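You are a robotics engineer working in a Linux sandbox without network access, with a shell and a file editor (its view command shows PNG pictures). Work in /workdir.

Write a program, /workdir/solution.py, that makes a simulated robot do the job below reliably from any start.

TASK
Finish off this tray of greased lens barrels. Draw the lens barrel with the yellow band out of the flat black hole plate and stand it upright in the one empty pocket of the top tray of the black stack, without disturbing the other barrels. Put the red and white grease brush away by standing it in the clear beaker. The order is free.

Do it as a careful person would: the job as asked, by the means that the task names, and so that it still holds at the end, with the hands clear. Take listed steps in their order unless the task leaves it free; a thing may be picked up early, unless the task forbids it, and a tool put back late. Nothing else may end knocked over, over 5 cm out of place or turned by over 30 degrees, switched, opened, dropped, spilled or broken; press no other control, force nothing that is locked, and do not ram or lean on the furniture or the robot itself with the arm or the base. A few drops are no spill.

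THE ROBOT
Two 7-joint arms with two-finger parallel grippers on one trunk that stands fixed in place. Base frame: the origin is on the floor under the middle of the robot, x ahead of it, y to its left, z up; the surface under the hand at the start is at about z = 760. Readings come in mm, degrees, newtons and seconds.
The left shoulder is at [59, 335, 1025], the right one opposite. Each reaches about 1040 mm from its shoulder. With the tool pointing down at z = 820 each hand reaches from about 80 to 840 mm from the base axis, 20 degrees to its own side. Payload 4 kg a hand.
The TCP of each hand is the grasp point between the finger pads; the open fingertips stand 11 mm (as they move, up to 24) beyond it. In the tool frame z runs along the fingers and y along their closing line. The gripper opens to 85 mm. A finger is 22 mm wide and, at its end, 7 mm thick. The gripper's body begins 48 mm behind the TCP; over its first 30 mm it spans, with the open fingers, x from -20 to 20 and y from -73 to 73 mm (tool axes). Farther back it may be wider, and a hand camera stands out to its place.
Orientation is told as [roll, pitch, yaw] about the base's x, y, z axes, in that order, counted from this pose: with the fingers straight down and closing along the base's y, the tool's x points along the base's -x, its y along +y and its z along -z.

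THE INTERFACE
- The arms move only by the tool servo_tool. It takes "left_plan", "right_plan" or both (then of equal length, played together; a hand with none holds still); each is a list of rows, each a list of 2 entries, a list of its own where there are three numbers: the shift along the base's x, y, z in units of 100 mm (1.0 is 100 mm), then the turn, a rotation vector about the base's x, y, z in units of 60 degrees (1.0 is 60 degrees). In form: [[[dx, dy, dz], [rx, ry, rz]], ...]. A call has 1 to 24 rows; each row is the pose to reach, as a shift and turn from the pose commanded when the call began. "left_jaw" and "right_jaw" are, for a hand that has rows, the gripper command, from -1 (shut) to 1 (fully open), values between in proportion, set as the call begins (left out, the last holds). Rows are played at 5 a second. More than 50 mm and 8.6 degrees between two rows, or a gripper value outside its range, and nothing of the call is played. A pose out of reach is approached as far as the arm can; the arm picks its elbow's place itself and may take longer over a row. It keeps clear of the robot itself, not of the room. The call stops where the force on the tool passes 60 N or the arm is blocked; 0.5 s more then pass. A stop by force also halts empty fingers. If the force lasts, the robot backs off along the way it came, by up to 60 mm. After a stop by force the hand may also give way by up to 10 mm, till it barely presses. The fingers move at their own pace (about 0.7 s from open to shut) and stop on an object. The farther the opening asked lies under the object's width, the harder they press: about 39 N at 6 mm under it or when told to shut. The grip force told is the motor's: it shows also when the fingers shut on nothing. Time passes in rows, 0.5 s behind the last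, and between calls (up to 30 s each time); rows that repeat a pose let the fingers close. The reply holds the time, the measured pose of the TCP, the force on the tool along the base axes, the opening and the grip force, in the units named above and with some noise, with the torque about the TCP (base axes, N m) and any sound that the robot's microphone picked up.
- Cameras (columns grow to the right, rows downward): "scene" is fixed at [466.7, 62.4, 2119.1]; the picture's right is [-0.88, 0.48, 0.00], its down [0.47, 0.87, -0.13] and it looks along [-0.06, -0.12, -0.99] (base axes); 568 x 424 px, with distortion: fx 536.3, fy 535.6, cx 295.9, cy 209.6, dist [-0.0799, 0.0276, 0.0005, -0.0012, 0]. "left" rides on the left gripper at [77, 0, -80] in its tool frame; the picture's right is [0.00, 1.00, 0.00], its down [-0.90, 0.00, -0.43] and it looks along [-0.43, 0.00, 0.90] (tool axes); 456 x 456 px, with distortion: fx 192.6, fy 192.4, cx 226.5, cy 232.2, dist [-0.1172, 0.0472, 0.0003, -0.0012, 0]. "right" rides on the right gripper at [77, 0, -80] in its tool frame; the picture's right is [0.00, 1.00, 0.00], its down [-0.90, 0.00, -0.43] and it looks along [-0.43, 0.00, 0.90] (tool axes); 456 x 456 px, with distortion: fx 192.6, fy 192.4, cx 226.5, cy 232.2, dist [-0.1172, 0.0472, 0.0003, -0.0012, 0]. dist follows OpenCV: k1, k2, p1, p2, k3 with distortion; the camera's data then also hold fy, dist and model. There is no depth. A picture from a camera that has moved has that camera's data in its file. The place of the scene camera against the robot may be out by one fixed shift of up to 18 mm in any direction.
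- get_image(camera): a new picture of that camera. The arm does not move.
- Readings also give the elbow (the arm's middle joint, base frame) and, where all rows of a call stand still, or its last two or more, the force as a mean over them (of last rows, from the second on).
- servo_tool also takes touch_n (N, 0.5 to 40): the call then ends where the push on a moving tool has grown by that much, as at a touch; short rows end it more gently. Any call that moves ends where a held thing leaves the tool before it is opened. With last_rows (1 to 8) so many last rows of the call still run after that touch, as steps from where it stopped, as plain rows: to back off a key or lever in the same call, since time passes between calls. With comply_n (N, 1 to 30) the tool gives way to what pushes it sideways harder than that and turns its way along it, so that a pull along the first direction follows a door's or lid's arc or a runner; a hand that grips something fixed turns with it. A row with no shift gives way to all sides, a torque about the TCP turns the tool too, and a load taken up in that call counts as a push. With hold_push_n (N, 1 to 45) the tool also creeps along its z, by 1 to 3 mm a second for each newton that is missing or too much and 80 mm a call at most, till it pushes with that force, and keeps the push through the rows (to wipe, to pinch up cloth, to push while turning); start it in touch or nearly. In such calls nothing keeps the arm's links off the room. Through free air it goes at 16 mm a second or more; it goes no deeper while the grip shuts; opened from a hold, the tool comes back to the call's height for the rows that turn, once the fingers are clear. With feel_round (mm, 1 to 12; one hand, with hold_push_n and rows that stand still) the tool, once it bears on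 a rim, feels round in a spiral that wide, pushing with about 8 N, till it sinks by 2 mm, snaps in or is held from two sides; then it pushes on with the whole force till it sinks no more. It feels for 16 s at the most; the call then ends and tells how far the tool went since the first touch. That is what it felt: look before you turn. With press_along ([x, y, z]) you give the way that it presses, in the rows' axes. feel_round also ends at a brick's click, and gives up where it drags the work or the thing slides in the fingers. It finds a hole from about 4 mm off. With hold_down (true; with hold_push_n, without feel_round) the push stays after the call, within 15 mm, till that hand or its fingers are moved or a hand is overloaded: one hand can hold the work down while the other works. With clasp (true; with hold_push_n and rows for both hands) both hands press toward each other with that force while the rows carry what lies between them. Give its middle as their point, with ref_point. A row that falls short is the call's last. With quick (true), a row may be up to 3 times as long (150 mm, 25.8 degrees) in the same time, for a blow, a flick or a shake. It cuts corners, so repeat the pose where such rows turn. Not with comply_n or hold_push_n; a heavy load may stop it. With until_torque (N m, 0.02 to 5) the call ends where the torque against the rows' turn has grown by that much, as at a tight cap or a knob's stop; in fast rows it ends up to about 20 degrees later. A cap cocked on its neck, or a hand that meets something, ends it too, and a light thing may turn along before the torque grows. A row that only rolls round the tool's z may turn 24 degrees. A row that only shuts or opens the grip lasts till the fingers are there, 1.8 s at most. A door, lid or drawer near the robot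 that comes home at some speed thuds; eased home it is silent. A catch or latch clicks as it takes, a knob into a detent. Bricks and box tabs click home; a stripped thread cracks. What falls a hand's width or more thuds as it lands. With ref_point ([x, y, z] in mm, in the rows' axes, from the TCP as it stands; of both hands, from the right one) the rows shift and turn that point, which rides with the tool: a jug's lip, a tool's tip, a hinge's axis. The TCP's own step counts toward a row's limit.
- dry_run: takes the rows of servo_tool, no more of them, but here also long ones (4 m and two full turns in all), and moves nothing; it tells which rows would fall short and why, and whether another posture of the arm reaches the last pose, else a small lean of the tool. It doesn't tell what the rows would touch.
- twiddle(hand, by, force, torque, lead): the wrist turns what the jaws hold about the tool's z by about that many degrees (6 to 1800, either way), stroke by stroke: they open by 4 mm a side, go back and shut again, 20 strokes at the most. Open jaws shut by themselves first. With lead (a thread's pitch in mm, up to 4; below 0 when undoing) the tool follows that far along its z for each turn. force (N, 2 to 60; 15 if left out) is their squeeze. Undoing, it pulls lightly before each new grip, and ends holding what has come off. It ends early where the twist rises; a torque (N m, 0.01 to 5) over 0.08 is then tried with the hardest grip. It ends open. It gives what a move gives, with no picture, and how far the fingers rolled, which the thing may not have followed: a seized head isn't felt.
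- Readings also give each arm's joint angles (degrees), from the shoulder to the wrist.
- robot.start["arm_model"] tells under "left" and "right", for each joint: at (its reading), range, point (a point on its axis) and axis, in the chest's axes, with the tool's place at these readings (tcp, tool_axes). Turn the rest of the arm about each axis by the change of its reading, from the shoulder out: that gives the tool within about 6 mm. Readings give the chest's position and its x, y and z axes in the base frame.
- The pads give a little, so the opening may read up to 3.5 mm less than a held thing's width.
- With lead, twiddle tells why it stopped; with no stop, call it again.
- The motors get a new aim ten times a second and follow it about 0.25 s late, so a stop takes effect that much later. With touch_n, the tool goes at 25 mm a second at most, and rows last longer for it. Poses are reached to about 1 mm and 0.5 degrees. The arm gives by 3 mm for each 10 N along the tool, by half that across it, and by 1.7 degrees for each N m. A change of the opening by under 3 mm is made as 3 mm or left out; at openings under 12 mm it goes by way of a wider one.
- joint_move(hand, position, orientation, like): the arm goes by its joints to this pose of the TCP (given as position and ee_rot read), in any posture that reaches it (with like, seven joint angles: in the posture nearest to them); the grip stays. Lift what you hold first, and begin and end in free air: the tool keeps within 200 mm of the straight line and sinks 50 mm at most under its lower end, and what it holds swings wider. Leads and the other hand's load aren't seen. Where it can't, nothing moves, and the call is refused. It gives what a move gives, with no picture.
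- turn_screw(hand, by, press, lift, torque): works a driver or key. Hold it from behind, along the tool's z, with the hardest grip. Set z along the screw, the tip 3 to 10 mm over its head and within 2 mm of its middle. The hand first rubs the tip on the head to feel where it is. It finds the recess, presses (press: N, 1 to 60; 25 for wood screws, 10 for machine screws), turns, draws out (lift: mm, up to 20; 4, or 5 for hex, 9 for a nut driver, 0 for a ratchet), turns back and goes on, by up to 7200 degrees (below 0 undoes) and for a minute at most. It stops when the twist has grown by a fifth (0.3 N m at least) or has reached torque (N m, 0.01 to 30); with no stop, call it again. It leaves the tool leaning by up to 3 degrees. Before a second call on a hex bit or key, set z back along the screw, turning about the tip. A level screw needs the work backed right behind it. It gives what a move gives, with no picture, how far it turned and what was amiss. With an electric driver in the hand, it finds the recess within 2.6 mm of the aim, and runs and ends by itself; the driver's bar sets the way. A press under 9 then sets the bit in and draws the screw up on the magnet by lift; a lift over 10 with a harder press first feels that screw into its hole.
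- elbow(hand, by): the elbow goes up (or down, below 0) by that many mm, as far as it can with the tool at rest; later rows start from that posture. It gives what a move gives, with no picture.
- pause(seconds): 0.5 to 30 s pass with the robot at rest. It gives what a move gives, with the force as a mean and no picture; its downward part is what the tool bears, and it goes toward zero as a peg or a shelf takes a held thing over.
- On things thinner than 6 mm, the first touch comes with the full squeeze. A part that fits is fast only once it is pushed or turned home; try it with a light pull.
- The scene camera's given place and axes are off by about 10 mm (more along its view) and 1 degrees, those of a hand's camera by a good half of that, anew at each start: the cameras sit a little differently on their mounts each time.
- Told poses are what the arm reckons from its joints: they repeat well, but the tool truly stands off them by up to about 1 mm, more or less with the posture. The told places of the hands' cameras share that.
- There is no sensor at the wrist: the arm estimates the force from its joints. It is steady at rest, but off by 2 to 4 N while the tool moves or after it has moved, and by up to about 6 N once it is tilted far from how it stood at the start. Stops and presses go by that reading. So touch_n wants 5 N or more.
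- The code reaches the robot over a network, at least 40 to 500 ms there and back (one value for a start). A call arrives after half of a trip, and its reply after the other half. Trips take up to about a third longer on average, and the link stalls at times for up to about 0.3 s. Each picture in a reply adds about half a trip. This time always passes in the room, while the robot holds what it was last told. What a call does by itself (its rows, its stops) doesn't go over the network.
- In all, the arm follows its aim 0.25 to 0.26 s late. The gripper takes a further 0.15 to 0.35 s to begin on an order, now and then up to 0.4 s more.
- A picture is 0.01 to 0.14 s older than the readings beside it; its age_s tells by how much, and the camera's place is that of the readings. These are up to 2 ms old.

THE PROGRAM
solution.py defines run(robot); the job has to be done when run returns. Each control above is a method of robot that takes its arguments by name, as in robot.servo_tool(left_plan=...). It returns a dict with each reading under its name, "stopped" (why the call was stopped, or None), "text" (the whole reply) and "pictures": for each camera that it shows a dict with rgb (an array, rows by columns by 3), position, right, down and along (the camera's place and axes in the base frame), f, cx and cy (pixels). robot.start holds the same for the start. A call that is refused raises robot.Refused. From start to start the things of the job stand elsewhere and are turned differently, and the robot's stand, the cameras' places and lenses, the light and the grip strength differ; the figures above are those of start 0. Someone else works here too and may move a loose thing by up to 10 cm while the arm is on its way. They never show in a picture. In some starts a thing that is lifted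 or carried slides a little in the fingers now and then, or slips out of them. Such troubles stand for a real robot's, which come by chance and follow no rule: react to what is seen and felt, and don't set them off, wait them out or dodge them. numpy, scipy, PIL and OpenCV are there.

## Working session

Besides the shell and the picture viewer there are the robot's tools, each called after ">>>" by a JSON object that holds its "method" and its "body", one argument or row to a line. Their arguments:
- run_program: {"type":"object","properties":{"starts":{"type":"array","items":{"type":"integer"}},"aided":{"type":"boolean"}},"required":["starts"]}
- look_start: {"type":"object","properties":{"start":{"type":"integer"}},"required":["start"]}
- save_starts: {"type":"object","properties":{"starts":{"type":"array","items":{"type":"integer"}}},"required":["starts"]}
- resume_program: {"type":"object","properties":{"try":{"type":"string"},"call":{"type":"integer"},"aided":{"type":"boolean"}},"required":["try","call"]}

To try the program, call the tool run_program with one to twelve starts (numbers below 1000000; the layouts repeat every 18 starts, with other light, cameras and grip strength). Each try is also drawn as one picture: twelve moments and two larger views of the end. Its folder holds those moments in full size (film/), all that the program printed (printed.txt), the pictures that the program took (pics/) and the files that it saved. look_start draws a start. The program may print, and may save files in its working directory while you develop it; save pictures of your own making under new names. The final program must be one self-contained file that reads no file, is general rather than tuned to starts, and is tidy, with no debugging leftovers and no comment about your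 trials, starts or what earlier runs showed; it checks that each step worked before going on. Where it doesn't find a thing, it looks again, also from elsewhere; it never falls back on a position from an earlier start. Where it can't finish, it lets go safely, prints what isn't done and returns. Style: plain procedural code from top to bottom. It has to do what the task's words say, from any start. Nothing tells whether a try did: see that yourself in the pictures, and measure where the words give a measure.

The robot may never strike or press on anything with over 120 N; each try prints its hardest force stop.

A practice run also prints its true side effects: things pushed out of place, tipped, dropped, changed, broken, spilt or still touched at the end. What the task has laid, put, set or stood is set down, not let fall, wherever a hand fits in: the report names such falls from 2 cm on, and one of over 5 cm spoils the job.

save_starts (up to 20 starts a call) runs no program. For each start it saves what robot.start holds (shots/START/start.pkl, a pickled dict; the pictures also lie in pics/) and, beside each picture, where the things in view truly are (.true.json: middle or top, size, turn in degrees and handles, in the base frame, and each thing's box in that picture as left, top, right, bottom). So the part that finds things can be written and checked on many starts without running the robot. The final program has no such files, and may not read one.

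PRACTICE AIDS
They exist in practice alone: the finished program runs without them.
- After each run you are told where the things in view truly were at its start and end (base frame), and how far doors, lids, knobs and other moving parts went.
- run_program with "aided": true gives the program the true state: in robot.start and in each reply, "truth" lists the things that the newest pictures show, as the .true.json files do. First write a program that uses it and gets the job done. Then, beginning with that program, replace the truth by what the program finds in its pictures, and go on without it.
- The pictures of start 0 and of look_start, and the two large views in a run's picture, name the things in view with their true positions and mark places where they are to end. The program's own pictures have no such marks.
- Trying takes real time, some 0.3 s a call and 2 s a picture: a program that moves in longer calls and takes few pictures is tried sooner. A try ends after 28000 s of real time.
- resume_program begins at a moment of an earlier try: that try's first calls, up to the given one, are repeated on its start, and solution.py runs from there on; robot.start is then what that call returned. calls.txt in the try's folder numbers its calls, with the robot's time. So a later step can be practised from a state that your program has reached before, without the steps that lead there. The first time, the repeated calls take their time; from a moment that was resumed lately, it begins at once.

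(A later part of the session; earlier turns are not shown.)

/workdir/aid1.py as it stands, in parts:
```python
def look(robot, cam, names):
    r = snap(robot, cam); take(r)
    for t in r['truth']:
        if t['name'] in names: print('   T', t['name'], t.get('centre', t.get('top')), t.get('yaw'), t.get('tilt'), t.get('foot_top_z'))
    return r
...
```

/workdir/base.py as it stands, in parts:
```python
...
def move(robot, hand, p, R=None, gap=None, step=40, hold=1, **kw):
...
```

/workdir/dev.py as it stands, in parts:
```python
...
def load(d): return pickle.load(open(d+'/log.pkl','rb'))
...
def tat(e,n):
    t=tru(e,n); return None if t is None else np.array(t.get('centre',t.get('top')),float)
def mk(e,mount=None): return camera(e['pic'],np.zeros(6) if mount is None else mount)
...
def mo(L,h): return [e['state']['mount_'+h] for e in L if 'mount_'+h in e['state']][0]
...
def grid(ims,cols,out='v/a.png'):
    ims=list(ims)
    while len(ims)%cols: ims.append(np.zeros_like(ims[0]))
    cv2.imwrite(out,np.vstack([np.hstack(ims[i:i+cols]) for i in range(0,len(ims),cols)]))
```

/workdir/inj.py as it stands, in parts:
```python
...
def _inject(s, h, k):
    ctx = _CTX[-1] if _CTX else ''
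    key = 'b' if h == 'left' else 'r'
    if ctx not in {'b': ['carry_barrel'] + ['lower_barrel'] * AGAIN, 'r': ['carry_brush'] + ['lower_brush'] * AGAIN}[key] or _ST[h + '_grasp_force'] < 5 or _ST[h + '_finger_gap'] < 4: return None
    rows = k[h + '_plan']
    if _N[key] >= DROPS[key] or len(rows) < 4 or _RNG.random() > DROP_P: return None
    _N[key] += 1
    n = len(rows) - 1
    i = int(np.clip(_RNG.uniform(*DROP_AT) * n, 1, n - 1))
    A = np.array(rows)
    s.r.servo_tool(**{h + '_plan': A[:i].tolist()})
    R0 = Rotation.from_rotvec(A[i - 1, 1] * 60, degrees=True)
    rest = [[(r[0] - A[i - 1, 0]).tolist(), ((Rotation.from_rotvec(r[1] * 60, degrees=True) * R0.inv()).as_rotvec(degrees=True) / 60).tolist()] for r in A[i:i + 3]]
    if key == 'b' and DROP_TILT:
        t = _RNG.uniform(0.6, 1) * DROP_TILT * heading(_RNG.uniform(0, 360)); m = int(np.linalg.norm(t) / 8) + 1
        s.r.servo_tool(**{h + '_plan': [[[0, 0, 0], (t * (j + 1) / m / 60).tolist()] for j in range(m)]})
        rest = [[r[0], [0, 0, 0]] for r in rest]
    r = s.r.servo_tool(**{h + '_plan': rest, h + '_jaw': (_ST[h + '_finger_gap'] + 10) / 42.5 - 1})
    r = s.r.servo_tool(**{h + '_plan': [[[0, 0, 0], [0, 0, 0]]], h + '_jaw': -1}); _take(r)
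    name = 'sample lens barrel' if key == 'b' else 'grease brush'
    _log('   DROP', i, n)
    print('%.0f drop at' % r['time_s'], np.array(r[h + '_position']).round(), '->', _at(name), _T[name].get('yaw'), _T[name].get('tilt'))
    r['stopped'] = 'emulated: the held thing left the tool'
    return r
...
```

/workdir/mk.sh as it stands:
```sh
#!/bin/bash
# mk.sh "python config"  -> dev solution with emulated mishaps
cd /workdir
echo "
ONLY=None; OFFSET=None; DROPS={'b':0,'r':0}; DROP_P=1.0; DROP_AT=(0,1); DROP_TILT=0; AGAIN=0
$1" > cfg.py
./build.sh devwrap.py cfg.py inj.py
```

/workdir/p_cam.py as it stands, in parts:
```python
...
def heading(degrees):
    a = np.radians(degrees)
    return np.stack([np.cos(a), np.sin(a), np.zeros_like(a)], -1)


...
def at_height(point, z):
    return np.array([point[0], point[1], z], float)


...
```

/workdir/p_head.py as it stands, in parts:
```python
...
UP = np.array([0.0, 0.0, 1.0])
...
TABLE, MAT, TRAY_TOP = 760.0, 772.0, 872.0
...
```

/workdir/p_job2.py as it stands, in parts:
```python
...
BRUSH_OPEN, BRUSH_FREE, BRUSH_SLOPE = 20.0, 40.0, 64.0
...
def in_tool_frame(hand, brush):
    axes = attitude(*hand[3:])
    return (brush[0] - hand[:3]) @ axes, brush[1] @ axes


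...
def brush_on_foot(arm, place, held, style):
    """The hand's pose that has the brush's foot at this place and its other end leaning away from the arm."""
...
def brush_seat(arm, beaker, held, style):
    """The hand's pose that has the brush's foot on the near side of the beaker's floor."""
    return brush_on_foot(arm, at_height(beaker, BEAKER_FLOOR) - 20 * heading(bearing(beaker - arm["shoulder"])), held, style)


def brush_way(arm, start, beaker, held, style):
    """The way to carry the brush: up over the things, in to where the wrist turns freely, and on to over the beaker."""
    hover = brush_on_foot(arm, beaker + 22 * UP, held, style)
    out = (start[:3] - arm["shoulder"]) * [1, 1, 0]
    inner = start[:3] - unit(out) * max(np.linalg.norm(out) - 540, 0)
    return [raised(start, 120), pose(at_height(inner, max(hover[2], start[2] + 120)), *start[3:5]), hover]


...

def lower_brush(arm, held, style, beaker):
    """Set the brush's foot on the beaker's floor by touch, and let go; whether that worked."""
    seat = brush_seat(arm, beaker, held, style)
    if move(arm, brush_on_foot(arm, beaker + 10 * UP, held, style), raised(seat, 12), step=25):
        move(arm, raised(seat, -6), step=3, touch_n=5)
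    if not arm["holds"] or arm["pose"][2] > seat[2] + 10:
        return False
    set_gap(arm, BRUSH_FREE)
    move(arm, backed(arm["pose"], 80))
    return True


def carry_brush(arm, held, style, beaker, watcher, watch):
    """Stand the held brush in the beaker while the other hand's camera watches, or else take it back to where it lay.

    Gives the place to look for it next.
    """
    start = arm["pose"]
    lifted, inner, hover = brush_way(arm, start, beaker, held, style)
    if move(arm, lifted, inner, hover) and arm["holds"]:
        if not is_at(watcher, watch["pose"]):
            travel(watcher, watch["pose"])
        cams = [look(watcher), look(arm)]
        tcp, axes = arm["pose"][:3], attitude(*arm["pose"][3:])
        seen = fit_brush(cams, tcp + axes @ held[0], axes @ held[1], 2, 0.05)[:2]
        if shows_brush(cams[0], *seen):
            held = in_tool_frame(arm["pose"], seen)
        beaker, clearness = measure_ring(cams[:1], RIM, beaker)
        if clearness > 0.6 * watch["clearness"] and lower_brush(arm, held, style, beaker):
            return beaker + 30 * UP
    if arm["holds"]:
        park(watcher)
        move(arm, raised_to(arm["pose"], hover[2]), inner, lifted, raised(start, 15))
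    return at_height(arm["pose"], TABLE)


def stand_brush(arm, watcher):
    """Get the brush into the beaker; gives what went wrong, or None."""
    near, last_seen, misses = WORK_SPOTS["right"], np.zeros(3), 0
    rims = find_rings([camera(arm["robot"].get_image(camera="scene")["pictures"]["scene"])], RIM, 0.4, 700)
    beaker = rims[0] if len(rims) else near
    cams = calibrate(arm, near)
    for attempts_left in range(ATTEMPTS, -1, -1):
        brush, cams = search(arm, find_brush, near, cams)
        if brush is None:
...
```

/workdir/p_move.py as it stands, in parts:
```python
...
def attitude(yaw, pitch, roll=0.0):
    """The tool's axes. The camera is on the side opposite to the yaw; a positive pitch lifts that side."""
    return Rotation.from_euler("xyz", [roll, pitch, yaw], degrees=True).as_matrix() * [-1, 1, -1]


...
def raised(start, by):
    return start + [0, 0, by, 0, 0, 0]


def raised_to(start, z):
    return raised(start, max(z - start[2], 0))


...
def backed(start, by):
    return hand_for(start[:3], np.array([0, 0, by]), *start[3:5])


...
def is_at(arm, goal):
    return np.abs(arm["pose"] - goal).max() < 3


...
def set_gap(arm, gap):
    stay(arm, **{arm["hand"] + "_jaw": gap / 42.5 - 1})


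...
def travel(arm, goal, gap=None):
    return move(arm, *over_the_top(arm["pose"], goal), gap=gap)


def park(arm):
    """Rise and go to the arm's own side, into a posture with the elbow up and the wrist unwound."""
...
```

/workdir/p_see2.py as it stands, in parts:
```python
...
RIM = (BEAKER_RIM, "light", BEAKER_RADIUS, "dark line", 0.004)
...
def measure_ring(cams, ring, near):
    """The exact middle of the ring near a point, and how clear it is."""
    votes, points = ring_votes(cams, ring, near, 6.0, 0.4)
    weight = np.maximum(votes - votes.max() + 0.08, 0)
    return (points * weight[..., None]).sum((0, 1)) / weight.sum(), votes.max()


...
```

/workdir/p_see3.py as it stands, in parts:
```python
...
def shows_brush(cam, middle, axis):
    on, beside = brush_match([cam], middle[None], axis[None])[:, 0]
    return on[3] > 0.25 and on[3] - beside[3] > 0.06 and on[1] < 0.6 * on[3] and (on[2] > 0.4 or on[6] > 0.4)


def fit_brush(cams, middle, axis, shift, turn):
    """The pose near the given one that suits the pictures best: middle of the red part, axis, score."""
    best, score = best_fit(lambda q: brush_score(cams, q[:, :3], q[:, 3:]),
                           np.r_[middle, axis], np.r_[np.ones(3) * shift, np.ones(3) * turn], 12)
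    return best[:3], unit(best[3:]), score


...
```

View /workdir/v/a.png

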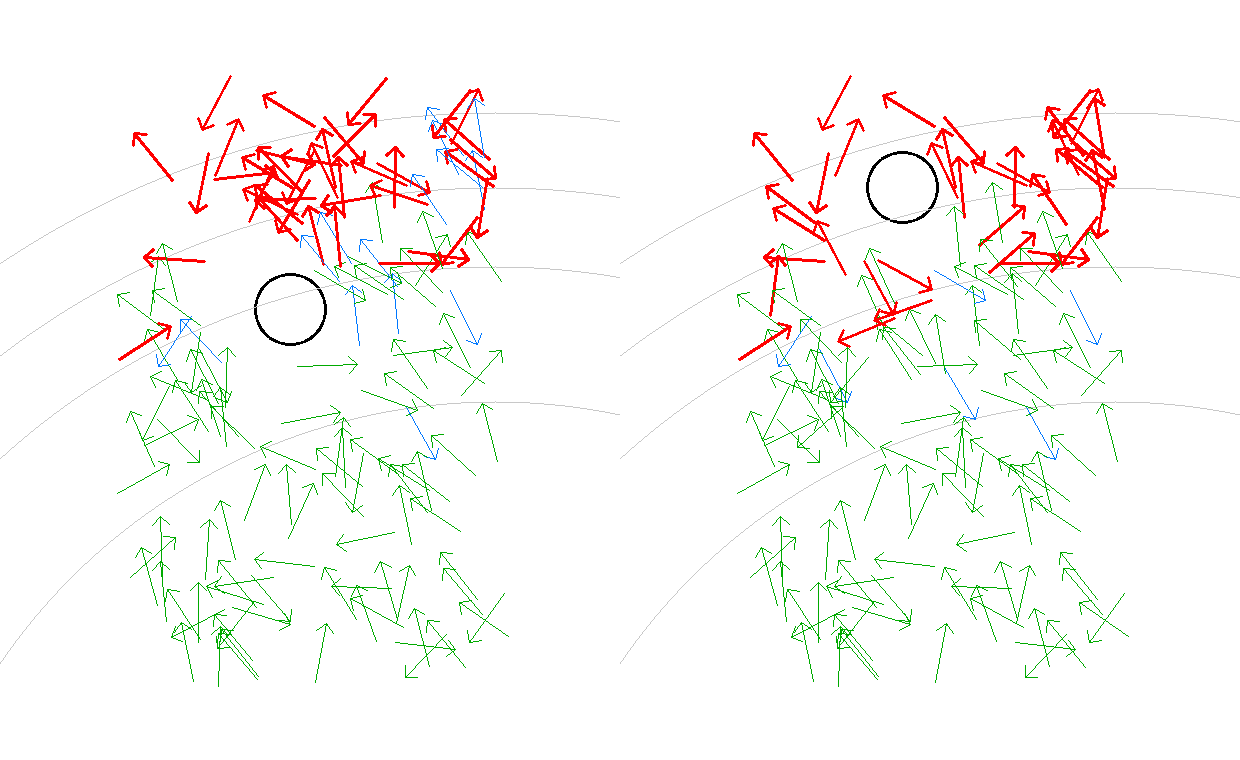

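```bash
cd /workdir && python3 - <<'EOF'
import glob,re,numpy as np
for f in sorted(glob.glob('runs/*/log.txt')):
    last={}; L=open(f).read().split('\n'); hold={'l':False,'r':False}; pos={}
    for i,l in enumerate(L):
        m=re.match(r'\s*([\d.]+)\s+(?:J )?([lr]) (?:\d+ )?(\[[^\]]*\]).*?(?:gap ([\d.]+) ([\d.]+))?( F|$| \[)',l)
        m2=re.match(r'\s*([\d.]+)\s+([lr]) \d+ (\[[^\]]*\]) \[[^\]]*\] gap ([\d.]+) ([\d.]+)',l)
        if m2: pos[m2[2]]=m2[3]; hold[m2[2]]=(float(m2[5])>5 or 'left the tool' in l)
        if 'left the tool' in l and 'emulated' not in l: print(f[5:-8],'SLIP',l[:80], [x.strip() for x in L[i+1:i+2]])
        m=re.match(r'\s*([\d.]+)\s+T (.*?) (\[.*?\])',l)
        if m:
            p=np.array(eval(m[3])); n=m[2]
            if n in last and np.linalg.norm((p-last[n])[:2])>12 and abs(p[2]-last[n][2])<3 and p[2]<800 and not any('DROP' in x for x in L[i-2:i+3]): print(f[5:-8],m[1],n,last[n],'->',p,pos,hold)
            last[n]=p
EOF
```

```text
007_start201 SLIP move right [ 800.7 -165.4  939. ] -> [799.8, -164.7, 991.7] [-0.5, 80.1, -157.7] ['T grease brush [930.0, -112.0, 764.0] 44.0 0']
007_start403 SLIP move right [ 771.5 -263.5  952.1] -> [772.0, -264.1, 951.1] [0.2, 40.2, -155.1]  ['T grease brush [798.0, -269.0, 764.0] 65.0 90']
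007_start706 SLIP move left [534.  44. 835.] -> [534.1, 44.4, 834.6] [-0.1, -0.2, 0.2] gap 12.7 0. ['snap 11 left lifted']
007_start908 SLIP move left [528. 167. 945.] -> [517.2, 138.0, 946.0] [-0.3, 0.0, -0.2] gap 14.3 0 ['T sample lens barrel [488.0, 119.0, 790.0] 110.0 180']
008_start403 SLIP move left [564.  94. 830.] -> [564.3, 93.1, 830.2] [0.1, 0.0, 0.1] gap 15.2 0.0  ['T sample lens barrel [592.0, 87.0, 793.0] -104.0 39']
008_start908 SLIP move left [484.  44. 830.] -> [484.0, 44.1, 830.2] [-0.2, 0.0, 0.0] gap 14.3 0.0 ['T sample lens barrel [464.0, 43.0, 788.0] -94.0 105']
008_start908 SLIP move right [ 381.2 -195.6  850. ] -> [388.0, -196.0, 850.7] [0.0, 0.0, -114.8] g ['T grease brush [431.0, -219.0, 764.0] 61.0 0']
011_start12 SLIP   72.0    l 7 [577.5 149.7 939.6] [ 0.   0.  45.1] gap 13.6 F [-0.3 -0.7  0.6] [ ['72.0       T sample lens barrel [573.0, 125.0, 790.0] -79.0 0']
011_start12 72.0 sample lens barrel [534.  44. 790.] -> [573. 125. 790.] {} {'l': False, 'r': False}
011_start12 SLIP  237.9    r 16 [ 889.9 -101.8  994.6] [  -0.3   63.8 -154.7] gap 0.0 F [-0.2  0. ['237.9       T grease brush [942.0, -101.0, 769.0] 56.0 15']
013_start9 91.8 sample lens barrel [287. -49.  12.] -> [284. -67.  12.] {'l': '[446.  -34.6 939.9]'} {'l': False, 'r': False}
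015_start2 139.7 sample lens barrel [404. -74. 784.] -> [389. -47. 784.] {'l': '[406.3 -93.9 838.8]'} {'l': False, 'r': False}
017_start12 149.9 sample lens barrel [459.  15. 784.] -> [423.  61. 784.] {'l': '[442.5  25.8 840. ]'} {'l': False, 'r': False}
017_start4 221.6 sample lens barrel [446.  24. 790.] -> [421.  82. 790.] {'l': '[445.9  25.3 857.9]'} {'l': False, 'r': False}
020_start13 103.9 sample lens barrel [454.  -1. 790.] -> [426. -65. 790.] {'l': '[454.6   0.6 857.8]'} {'l': False, 'r': False}
020_start13 SLIP  136.1    l 9 [506.2  63.4 940.8] [-0.2  0.1 45. ] gap 0.0 20.0 F [-0.6  0.9 -0. ['136.1       T sample lens barrel [466.0, 0.0, 790.0] -56.0 0']
020_start13 136.1 sample lens barrel [425. -64. 790.] -> [466.   0. 790.] {'l': '[506.2  63.4 940.8]'} {'l': True, 'r': False}
```

```bash
cd /workdir && python3 - <<'EOF'
s=open('p_job2.py').read()
a=s.index('def lower_brush'); b=s.index('def stand_brush')
s=s[:a]+'''def lower_brush(arm, held, style, beaker):
    """Bring the brush over the beaker, set its foot on the floor by touch and let go; whether that worked."""
    hover, mouth = [brush_on_foot(arm, beaker + above * UP, held, style) for above in (22, 10)]
    seat = brush_seat(arm, beaker, held, style)
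    if move(arm, hover, mouth, (mouth + seat) / 2, raised(seat, 12)):
        move(arm, raised(seat, -6), step=3, touch_n=5)
    if not arm["holds"] or np.linalg.norm((arm["pose"] - seat)[:3]) > 10:
        return False
    set_gap(arm, BRUSH_FREE)
    move(arm, backed(arm["pose"], 80))
    return True


def carry_brush(arm, held, style, beaker, watcher, watch):
    """Stand the held brush in the beaker, or else take it back to where it lay; gives the place to look for it next.

    Halfway there, both hands' cameras check how it sits in the fingers and where the beaker is.
    """
    start = arm["pose"]
    lifted, inner, hover = brush_way(arm, start, beaker, held, style)
    if move(arm, lifted, inner, (inner + hover) / 2) and arm["holds"]:
        if not is_at(watcher, watch["pose"]):
            travel(watcher, watch["pose"])
        cams = [look(watcher), look(arm)]
        tcp, axes = arm["pose"][:3], attitude(*arm["pose"][3:])
        seen = fit_brush(cams, tcp + axes @ held[0], axes @ held[1], 2, 0.05)[:2]
        if shows_brush(cams[0], *seen):
            held = in_tool_frame(arm["pose"], seen)
        beaker, clearness = measure_ring(cams[:1], RIM, beaker)
        if clearness > 0.6 * watch["clearness"] and lower_brush(arm, held, style, beaker):
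            return beaker + 30 * UP
    if arm["holds"]:
        park(watcher)
        move(arm, raised_to(arm["pose"], hover[2]), inner, lifted, raised(start, 15))
    return at_height(arm["pose"], TABLE)


'''+s[b:]
open('p_job2.py','w').write(s)
s=open('inj.py').read()
s=s.replace("'r': ['carry_brush'] + ['lower_brush'] * AGAIN}","'r': ['lower_brush'] if AGAIN == 2 else ['carry_brush'] + ['lower_brush'] * AGAIN}")
open('inj.py','w').write(s)
EOF
./mk.sh "ONLY='brush'"
```

```text
(no output)
```

>>> {"method": "run_program", "body": {
  "starts": [14,7,9,3],
  "aided": true
}}

```text
start 14: the program ran to its end; ended at 105 s after 55 calls; force stops 0; side effects: none; picture: runs/024_start14/film.png
truly, at the start (base frame, mm): sample lens barrel middle [434.0, 94.0, 790.0], turned -90.0 degrees; front right pocket top [438.0, 217.0, 854.0], turned -77.0 degrees; grease brush middle [384.0, -161.0, 764.0], turned 65.0 degrees; beaker top [751.0, -130.0, 764.0], turned -52.0 degrees; lens barrel middle [428.0, 261.0, 872.0], turned -90.0 degrees; lens barrel middle [483.0, 228.0, 872.0], turned -90.0 degrees; lens barrel middle [473.0, 272.0, 872.0], turned -90.0 degrees; lens barrel middle [418.0, 305.0, 872.0], turned -90.0 degrees; lens barrel middle [463.0, 315.0, 872.0], turned -90.0 degrees; lens barrel middle [528.0, 238.0, 872.0], turned -90.0 degrees; lens barrel middle [408.0, 349.0, 872.0], turned -90.0 degrees; lens barrel middle [518.0, 282.0, 872.0], turned -90.0 degrees; lens barrel middle [453.0, 359.0, 872.0], turned -90.0 degrees; lens barrel middle [508.0, 326.0, 872.0], turned -90.0 degrees; top blister tray middle [512.0, 303.0, 862.0], turned -77.0 degrees; greased lens barrel middle [572.0, 248.0, 872.0], turned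 -137.0 degrees
truly, at the end (base frame, mm): sample lens barrel middle [434.0, 94.0, 790.0], turned -90.0 degrees; front right pocket top [438.0, 217.0, 854.0], turned -77.0 degrees; grease brush middle [775.0, -119.0, 855.0], turned 27.0 degrees; beaker top [751.0, -130.0, 764.0], turned -52.0 degrees; lens barrel middle [453.0, 359.0, 872.0], turned -90.0 degrees; lens barrel middle [498.0, 370.0, 872.0], turned -90.0 degrees; lens barrel middle [408.0, 349.0, 872.0], turned -90.0 degrees; lens barrel middle [463.0, 315.0, 872.0], turned -90.0 degrees; lens barrel middle [508.0, 326.0, 872.0], turned -90.0 degrees; greased lens barrel middle [542.0, 380.0, 872.0], turned -136.0 degrees; lens barrel middle [418.0, 305.0, 872.0], turned -90.0 degrees; greased lens barrel middle [552.0, 336.0, 872.0], turned -128.0 degrees; lens barrel middle [473.0, 272.0, 872.0], turned -90.0 degrees; top blister tray middle [512.0, 303.0, 862.0], turned -77.0 degrees; lens barrel middle [518.0, 282.0, 872.0], turned -90.0 degrees; greased lens barrel middle [587.0, 390.0, 872.0], turned 154.0 degrees
truly, parts that move: bench scale tare button slides from 0 (shut) to 2 (open) mm: -0 at the start, -0 to -0 on the way, -0 at the end
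61 brush [ 392. -147.  763.] 65 0 [1, 122, 1, 0] [ 0.  0. 22.]
t 105 pics 20 takes 0/1 pokes 0

start 7: the program ran to its end; ended at 104 s after 55 calls; force stops 0; side effects: none; picture: runs/024_start7/film.png
truly, at the start (base frame, mm): sample lens barrel middle [534.0, 94.0, 790.0], turned -90.0 degrees; front right pocket top [538.0, 217.0, 854.0], turned -77.0 degrees; grease brush middle [484.0, -161.0, 764.0], turned 65.0 degrees; beaker top [873.0, -122.0, 764.0], turned -147.0 degrees; lens barrel middle [528.0, 261.0, 872.0], turned -90.0 degrees; lens barrel middle [518.0, 305.0, 872.0], turned -90.0 degrees; lens barrel middle [583.0, 228.0, 872.0], turned -90.0 degrees; lens barrel middle [573.0, 272.0, 872.0], turned -90.0 degrees; lens barrel middle [508.0, 349.0, 872.0], turned -90.0 degrees; lens barrel middle [563.0, 315.0, 872.0], turned -90.0 degrees; lens barrel middle [484.0, 128.0, 790.0], turned -150.0 degrees; lens barrel middle [628.0, 238.0, 872.0], turned -90.0 degrees; lens barrel middle [618.0, 282.0, 872.0], turned -90.0 degrees; lens barrel middle [553.0, 359.0, 872.0], turned -90.0 degrees; top blister tray middle [612.0, 303.0, 862.0], turned -77.0 degrees; lens barrel middle [608.0, 326.0, 872.0], turned -90.0 degrees
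truly, at the end (base frame, mm): sample lens barrel middle [534.0, 94.0, 790.0], turned -90.0 degrees; front right pocket top [538.0, 217.0, 854.0], turned -77.0 degrees; grease brush middle [897.0, -106.0, 853.0], turned 26.0 degrees; beaker top [873.0, -121.0, 764.0], turned -148.0 degrees; lens barrel middle [508.0, 349.0, 872.0], turned -90.0 degrees; lens barrel middle [553.0, 359.0, 872.0], turned -90.0 degrees; lens barrel middle [518.0, 305.0, 872.0], turned -90.0 degrees; lens barrel middle [563.0, 315.0, 872.0], turned -90.0 degrees; lens barrel middle [598.0, 370.0, 872.0], turned -90.0 degrees; lens barrel middle [528.0, 261.0, 872.0], turned -90.0 degrees; lens barrel middle [608.0, 326.0, 872.0], turned -90.0 degrees; lens barrel middle [573.0, 272.0, 872.0], turned -90.0 degrees; clear tray cover middle [519.0, -559.0, 858.0], turned -100.0 degrees; greased lens barrel middle [642.0, 380.0, 872.0], turned -136.0 degrees; clear tray cover middle [519.0, -559.0, 850.0], turned -100.0 degrees; top blister tray middle [612.0, 303.0, 862.0], turned -77.0 degrees
truly, parts that move: bench scale tare button slides from 0 (shut) to 2 (open) mm: -0 at the start, -0 to -0 on the way, -0 at the end
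62 brush [ 491. -147.  764.] 65 0 [1, 122, 1, 0] [-0. -1. 21.]
t 104 pics 20 takes 0/1 pokes 0

start 9: the program ran to its end; ended at 114 s after 55 calls; force stops 0; side effects: none; picture: runs/024_start9/film.png
truly, at the start (base frame, mm): sample lens barrel middle [484.0, -6.0, 790.0], turned -90.0 degrees; front right pocket top [488.0, 117.0, 854.0], turned -77.0 degrees; grease brush middle [434.0, -261.0, 764.0], turned 65.0 degrees; beaker top [750.0, -220.0, 764.0], turned -90.0 degrees; lens barrel middle [533.0, 128.0, 872.0], turned -90.0 degrees; lens barrel middle [478.0, 161.0, 872.0], turned -90.0 degrees; lens barrel middle [523.0, 172.0, 872.0], turned -90.0 degrees; lens barrel middle [468.0, 205.0, 872.0], turned -90.0 degrees; lens barrel middle [578.0, 138.0, 872.0], turned -90.0 degrees; lens barrel middle [513.0, 215.0, 872.0], turned -90.0 degrees; lens barrel middle [568.0, 182.0, 872.0], turned -90.0 degrees; lens barrel middle [458.0, 249.0, 872.0], turned -90.0 degrees; greased lens barrel middle [622.0, 148.0, 872.0], turned -137.0 degrees; top blister tray middle [562.0, 203.0, 862.0], turned -77.0 degrees; lens barrel middle [558.0, 226.0, 872.0], turned -90.0 degrees; black mesh dust cover middle [462.0, -421.0, 794.0], its own corners [[397.0, -378.0, 762.0], [358.0, -476.0, 763.0], [556.0, -520.0, 765.0], [554.0, -328.0, 762.0]], 65% lying open
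truly, at the end (base frame, mm): sample lens barrel middle [484.0, -6.0, 790.0], turned -90.0 degrees; front right pocket top [488.0, 117.0, 854.0], turned -77.0 degrees; grease brush middle [774.0, -207.0, 855.0], turned 17.0 degrees; beaker top [750.0, -220.0, 764.0], turned -90.0 degrees; lens barrel middle [503.0, 259.0, 872.0], turned -90.0 degrees; lens barrel middle [458.0, 249.0, 872.0], turned -90.0 degrees; lens barrel middle [548.0, 270.0, 872.0], turned -90.0 degrees; greased lens barrel middle [592.0, 280.0, 872.0], turned -136.0 degrees; lens barrel middle [513.0, 215.0, 872.0], turned -90.0 degrees; lens barrel middle [468.0, 205.0, 872.0], turned -90.0 degrees; lens barrel middle [558.0, 226.0, 872.0], turned -90.0 degrees; black mesh dust cover middle [462.0, -421.0, 794.0], its own corners [[397.0, -378.0, 762.0], [358.0, -476.0, 763.0], [556.0, -520.0, 765.0], [554.0, -328.0, 762.0]], 65% lying open; greased lens barrel middle [637.0, 290.0, 872.0], turned 154.0 degrees; greased lens barrel middle [602.0, 236.0, 872.0], turned -128.0 degrees; top blister tray middle [562.0, 203.0, 862.0], turned -77.0 degrees; lens barrel middle [523.0, 172.0, 872.0], turned -90.0 degrees
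68 brush [ 441. -247.  765.] 65 0 [1, 122, 1, 0] [-0.  0. 20.]
t 114 pics 20 takes 0/1 pokes 0

start 3: the program ran to its end; ended at 106 s after 55 calls; force stops 0; side effects: none; picture: runs/024_start3/film.png
truly, at the start (base frame, mm): sample lens barrel middle [484.0, 44.0, 790.0], turned -90.0 degrees; front right pocket top [488.0, 167.0, 854.0], turned -77.0 degrees; grease brush middle [434.0, -211.0, 764.0], turned 65.0 degrees; beaker top [803.0, -165.0, 764.0], turned 170.0 degrees; lens barrel middle [478.0, 211.0, 872.0], turned -90.0 degrees; lens barrel middle [533.0, 178.0, 872.0], turned -90.0 degrees; lens barrel middle [523.0, 222.0, 872.0], turned -90.0 degrees; lens barrel middle [468.0, 255.0, 872.0], turned -90.0 degrees; lens barrel middle [578.0, 188.0, 872.0], turned -90.0 degrees; lens barrel middle [513.0, 265.0, 872.0], turned -90.0 degrees; lens barrel middle [568.0, 232.0, 872.0], turned -90.0 degrees; lens barrel middle [458.0, 299.0, 872.0], turned -90.0 degrees; top blister tray middle [562.0, 253.0, 862.0], turned -77.0 degrees; greased lens barrel middle [622.0, 198.0, 872.0], turned -137.0 degrees; lens barrel middle [558.0, 276.0, 872.0], turned -90.0 degrees; lens barrel middle [503.0, 309.0, 872.0], turned -90.0 degrees
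truly, at the end (base frame, mm): sample lens barrel middle [484.0, 44.0, 790.0], turned -90.0 degrees; front right pocket top [488.0, 167.0, 854.0], turned -77.0 degrees; grease brush middle [824.0, -150.0, 855.0], turned 27.0 degrees; beaker top [803.0, -165.0, 764.0], turned 170.0 degrees; lens barrel middle [458.0, 299.0, 872.0], turned -90.0 degrees; lens barrel middle [503.0, 309.0, 872.0], turned -90.0 degrees; lens barrel middle [468.0, 255.0, 872.0], turned -90.0 degrees; lens barrel middle [513.0, 265.0, 872.0], turned -90.0 degrees; lens barrel middle [558.0, 276.0, 872.0], turned -90.0 degrees; greased lens barrel middle [602.0, 286.0, 872.0], turned -128.0 degrees; lens barrel middle [478.0, 211.0, 872.0], turned -90.0 degrees; lens barrel middle [523.0, 222.0, 872.0], turned -90.0 degrees; top blister tray middle [562.0, 253.0, 862.0], turned -77.0 degrees; lens barrel middle [568.0, 232.0, 872.0], turned -90.0 degrees; black mesh dust cover middle [461.0, -372.0, 793.0], its own corners [[396.0, -328.0, 762.0], [359.0, -434.0, 762.0], [556.0, -470.0, 765.0], [555.0, -279.0, 762.0]], 66% lying open; clear tray cover middle [469.0, -609.0, 858.0], turned -100.0 degrees
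63 brush [ 441. -197.  765.] 65 0 [1, 122, 1, 0] [-1. -0. 21.]
t 106 pics 20 takes 0/1 pokes 0
```

```bash
cd /workdir && for s in 14 7 9 3; do echo "== $s"; awk '/= take_brush/{c++} c>=1' runs/024_start$s/log.txt | awk '/= carry_brush/{exit} {print}' | grep -v "pic \|find_rings" | cut -c1-200 ; done; cat > t_x.py <<'EOF'
from dev import *
ims=[]
for s in [14,7,9,3]:
    L=load('runs/024_start%d'%s)
    for e in [e for e in L if e['tag']=='carry_brush']: ims.append(cv2.resize(e['pic']['rgb'][:300,:,::-1],None,fx=0.8,fy=0.8))
grid(ims,4)
EOF
python3 t_x.py
```

```text
== 14
  60.9  = take_brush  [[0.07, 0.26, 22.29], [1.0, -0.0, 0.01]] cpu 0.19
  60.9 > carry_brush
  63.7    r 11 [ 585.1 -134.9  995.4] [   0.1   32.3 -134.3] gap 8.3 41.9 F [ 1.1 -1.1  0.4] [ 20  20  13 101 -39  38  63]  
  63.7       T grease brush [584.0, -135.0, 970.0] 46.0 32
  63.7  = fit_brush [[593.06, -126.66, 980.6], [0.59, 0.61, 0.53], 0.44]
  63.7  = shows_brush False
  63.7  = measure_ring (854.0, 'light') [[748.59, -137.56, 854.0], 0.77] cpu 0.02
  63.7 > lower_brush
  67.8    r 10 [ 758.9 -127.8  895.5] [  -0.4   64.2 -154.5] gap 8.3 41.9 F [-0.8  0.   0.3] [  24   49   21  106 -149   45  149]  
  67.8       T grease brush [770.0, -122.0, 873.0] 25.0 64
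  70.0    r 8 [ 759.5 -127.8  881.4] [   0.1   64.6 -154.1] gap 8.3 41.2 F [-0.3 -0.3  2.3] [  25   51   22  106 -151   47  150] stopped in row 8 (right hand): the force on the tool changed by as much
  70.0       T grease brush [771.0, -122.0, 859.0] 26.0 64
  71.2    r 1 [ 759.5 -127.8  881.4] [   0.1   64.6 -154.1] gap 40.0 0.0 F [-0.4 -0.2  2.1] [  25   51   22  106 -151   47  150]  
  71.2       T grease brush [775.0, -119.0, 855.0] 27.0 58
  72.3    r 3 [ 694.4 -158.8  915.8] [   0.1   64.6 -154.1] gap 40.0 0.1 F [ 1.2 -0.2  0.5] [  24   42   24  119 -149   52  153]  
  72.3  = lower_brush  True cpu 0.02
== 7
  61.5  = take_brush  [[-0.36, -0.57, 21.16], [1.0, -0.01, -0.0]] cpu 0.18
  61.5 > carry_brush
  64.2    r 11 [ 701.2 -126.9  996.2] [  -0.1   31.7 -135.5] gap 8.3 31.8 F [ 0.3 -0.5 -1. ] [  6  35  -6  76 -20  44  46]  
  64.2       T grease brush [700.0, -128.0, 969.0] 44.0 33
  64.2  = fit_brush [[708.99, -120.0, 982.23], [0.6, 0.59, 0.54], 0.4]
  64.2  = shows_brush False
  64.2  = measure_ring (854.0, 'light') [[882.96, -118.46, 854.0], 0.46] cpu 0.02
  64.2 > lower_brush
  67.3    r 10 [ 894.9 -108.2  894.4] [   0.2   63.9 -155.1] gap 8.3 32.1 F [-0.3 -0.8  0.1] [ -9  67 -42  73 -23 -14  62]  
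  67.3       T grease brush [906.0, -103.0, 871.0] 25.0 65
  69.2    r 7 [ 895.9 -108.6  884.9] [   0.5   64.1 -154.7] gap 8.3 31.7 F [ 0.5 -1.1 -0.2] [-10  68 -43  72 -21 -16  62] stopped in row 7 (right hand): the force on the tool changed by as much as was
  69.2       T grease brush [907.0, -103.0, 861.0] 25.0 64
  69.2       T beaker [873.0, -121.0, 766.0] -148.0 None
  70.6    r 1 [ 895.9 -108.5  884.9] [   0.6   64.1 -154.7] gap 40.3 0.0 F [ 0.8 -1.2 -0.9] [-10  68 -43  72 -21 -16  62]  
  70.6       T grease brush [897.0, -106.0, 853.0] 26.0 58
  70.6       T beaker [873.0, -121.0, 764.0] -148.0 None
  71.8    r 3 [ 830.8 -139.9  920.4] [  -0.1   63.8 -154.9] gap 40.3 0.1 F [ 0.8 -1.9 -2. ] [-18  61 -48  89 -18 -21  59]  
  71.8  = lower_brush  True cpu 0.02
== 9
  67.9  = take_brush  [[-0.27, 0.33, 20.37], [1.0, -0.0, -0.0]] cpu 0.18
  67.9 > carry_brush
  71.0    r 12 [ 612.  -226.9  995.2] [   0.2   32.2 -137.6] gap 8.4 30.0 F [ 0.2  2.6 -0.3] [ -6  22  -6  98 -30  39  63]  
  71.0       T grease brush [610.0, -228.0, 969.0] 42.0 32
  71.0  = fit_brush [[619.48, -220.88, 972.9], [0.63, 0.58, 0.52], 0.46]
  71.0  = shows_brush False
  71.0  = measure_ring (854.0, 'light') [[750.07, -218.22, 854.0], 0.7] cpu 0.02
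  71.0 > lower_brush
  75.0    r 11 [ 763.1 -209.3  895. ] [  -0.1   64.  -160.4] gap 8.4 29.2 F [ 0.   4.3 -0.1] [-34  71 -67 106 -23 -40  78]  
  75.0       T grease brush [774.0, -205.0, 872.0] 20.0 64
  77.2    r 8 [ 763.1 -208.8  882.2] [  -0.1   63.9 -160.3] gap 8.4 29.8 F [-1.3  4.4  0.7] [-34  72 -66 106 -21 -41  78] stopped in row 8 (right hand): the force on the tool changed by as much as was
  77.2       T grease brush [774.0, -205.0, 859.0] 20.0 63
  78.7    r 1 [ 763.2 -208.9  882.4] [  -0.1   64.  -160.4] gap 40.5 0.1 F [-1.4  4.3  0.4] [-34  72 -66 106 -21 -41  77]  
  78.7       T grease brush [774.0, -207.0, 855.0] 17.0 59
  80.2    r 3 [ 695.5 -232.7  917.7] [  -0.1   64.  -160.5] gap 40.5 0.1 F [-0.5  4.6  1.5] [-41  67 -70 119 -22 -45  75]  
  80.2  = lower_brush  True cpu 0.02
== 3
  62.7  = take_brush  [[-0.75, -0.22, 20.65], [1.0, 0.0, -0.0]] cpu 0.18
  62.7 > carry_brush
  65.7    r 12 [ 637.5 -172.4  995.9] [  -0.1   31.8 -136. ] gap 8.3 22.5 F [ 0.9 -1.   0.5] [  0  26  -8  91 -25  40  54]  
  65.7       T grease brush [635.0, -174.0, 970.0] 44.0 32
  65.7  = fit_brush [[644.53, -164.81, 968.16], [0.61, 0.6, 0.53], 0.36]
  65.7  = shows_brush False
  65.7  = measure_ring (854.0, 'light') [[801.59, -157.93, 854.0], 0.52] cpu 0.02
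  65.7 > lower_brush
  69.0    r 10 [ 814.3 -148.3  895.2] [   0.3   64.1 -156.4] gap 8.3 22.1 F [1.5 1.  0.9] [-22  66 -54  94 -20 -29  66]  
  69.0       T grease brush [825.0, -144.0, 871.0] 24.0 64
  71.0    r 7 [ 814.9 -148.9  883.7] [  -0.3   63.9 -156.8] gap 8.3 22.1 F [1.  0.2 1.5] [-22  67 -54  93 -18 -29  66] stopped in row 7 (right hand): the force on the tool changed by as much as was as
  71.0       T grease brush [825.0, -144.0, 860.0] 23.0 64
  72.3    r 1 [ 814.9 -148.8  883.8] [  -0.2   63.9 -156.8] gap 40.3 0.0 F [1.2 0.6 1.5] [-22  67 -54  93 -18 -29  66]  
  72.3       T grease brush [824.0, -150.0, 855.0] 27.0 61
  73.5    r 3 [ 749.  -177.9  918.8] [  -0.2   64.  -156.8] gap 40.3 0.0 F [1.9 0.1 1.9] [-29  61 -58 108 -18 -34  63]  
  73.5  = lower_brush  True cpu 0.02
```

View /workdir/v/a.png

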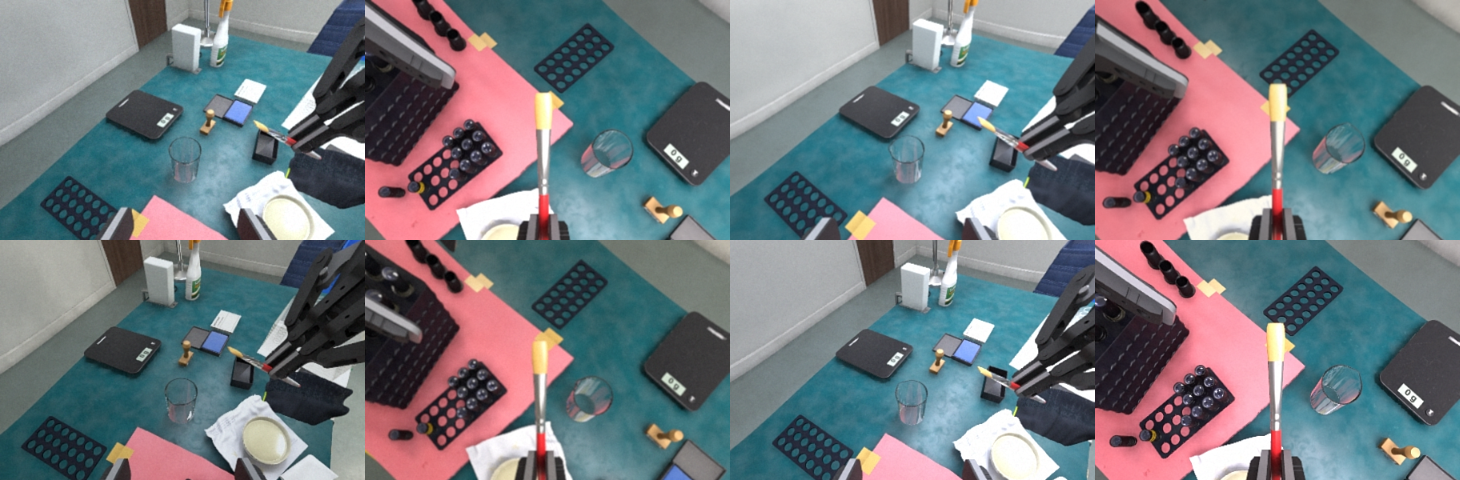

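```bash
cd /workdir && cat > t_x.py <<'EOF'
from dev import *
rng=np.random.default_rng(0)
for s in [14,7,9,3]:
    L=load('runs/024_start%d'%s)
    e=[e for e in L if e['tag']=='carry_brush' and e['cam']=='right'][0]
    cam=mk(e,mo(L,'right')); b=at_height(tat(e,'beaker'),854)
    p,c=measure_ring([cam],RIM,b)
    off=[measure_ring([cam],RIM,b+rng.uniform(12,100)*heading(rng.uniform(0,360)))[1] for _ in range(60)]
    print(s,p-b,round(c,2),'elsewhere',np.round(np.percentile(off,[50,90,100]),2).tolist(), [l for l in open('runs/024_start%d/log.txt'%s) if 'find_beaker' in l][0][20:60], b)
EOF
python3 t_x.py
```

```text
14 [ 0.7 -0.3  0. ] 0.81 elsewhere [0.09, 0.18, 0.22] r  [752.15, -130.06, 854.0] cpu 0.39
 [ 751. -130.  854.]
7 [0.9 0.  0. ] 0.75 elsewhere [0.1, 0.2, 0.24] r  [873.9, -121.39, 854.0] cpu 0.39
 [ 873. -122.  854.]
9 [ 0.5  0.4 -0. ] 0.72 elsewhere [0.1, 0.15, 0.19] r  [749.95, -219.37, 854.0] cpu 0.38
 [ 750. -220.  854.]
3 [ 0.4 -0.1  0. ] 0.77 elsewhere [0.11, 0.18, 0.22] r  [803.41, -165.14, 854.0] cpu 0.37
 [ 803. -165.  854.]
```

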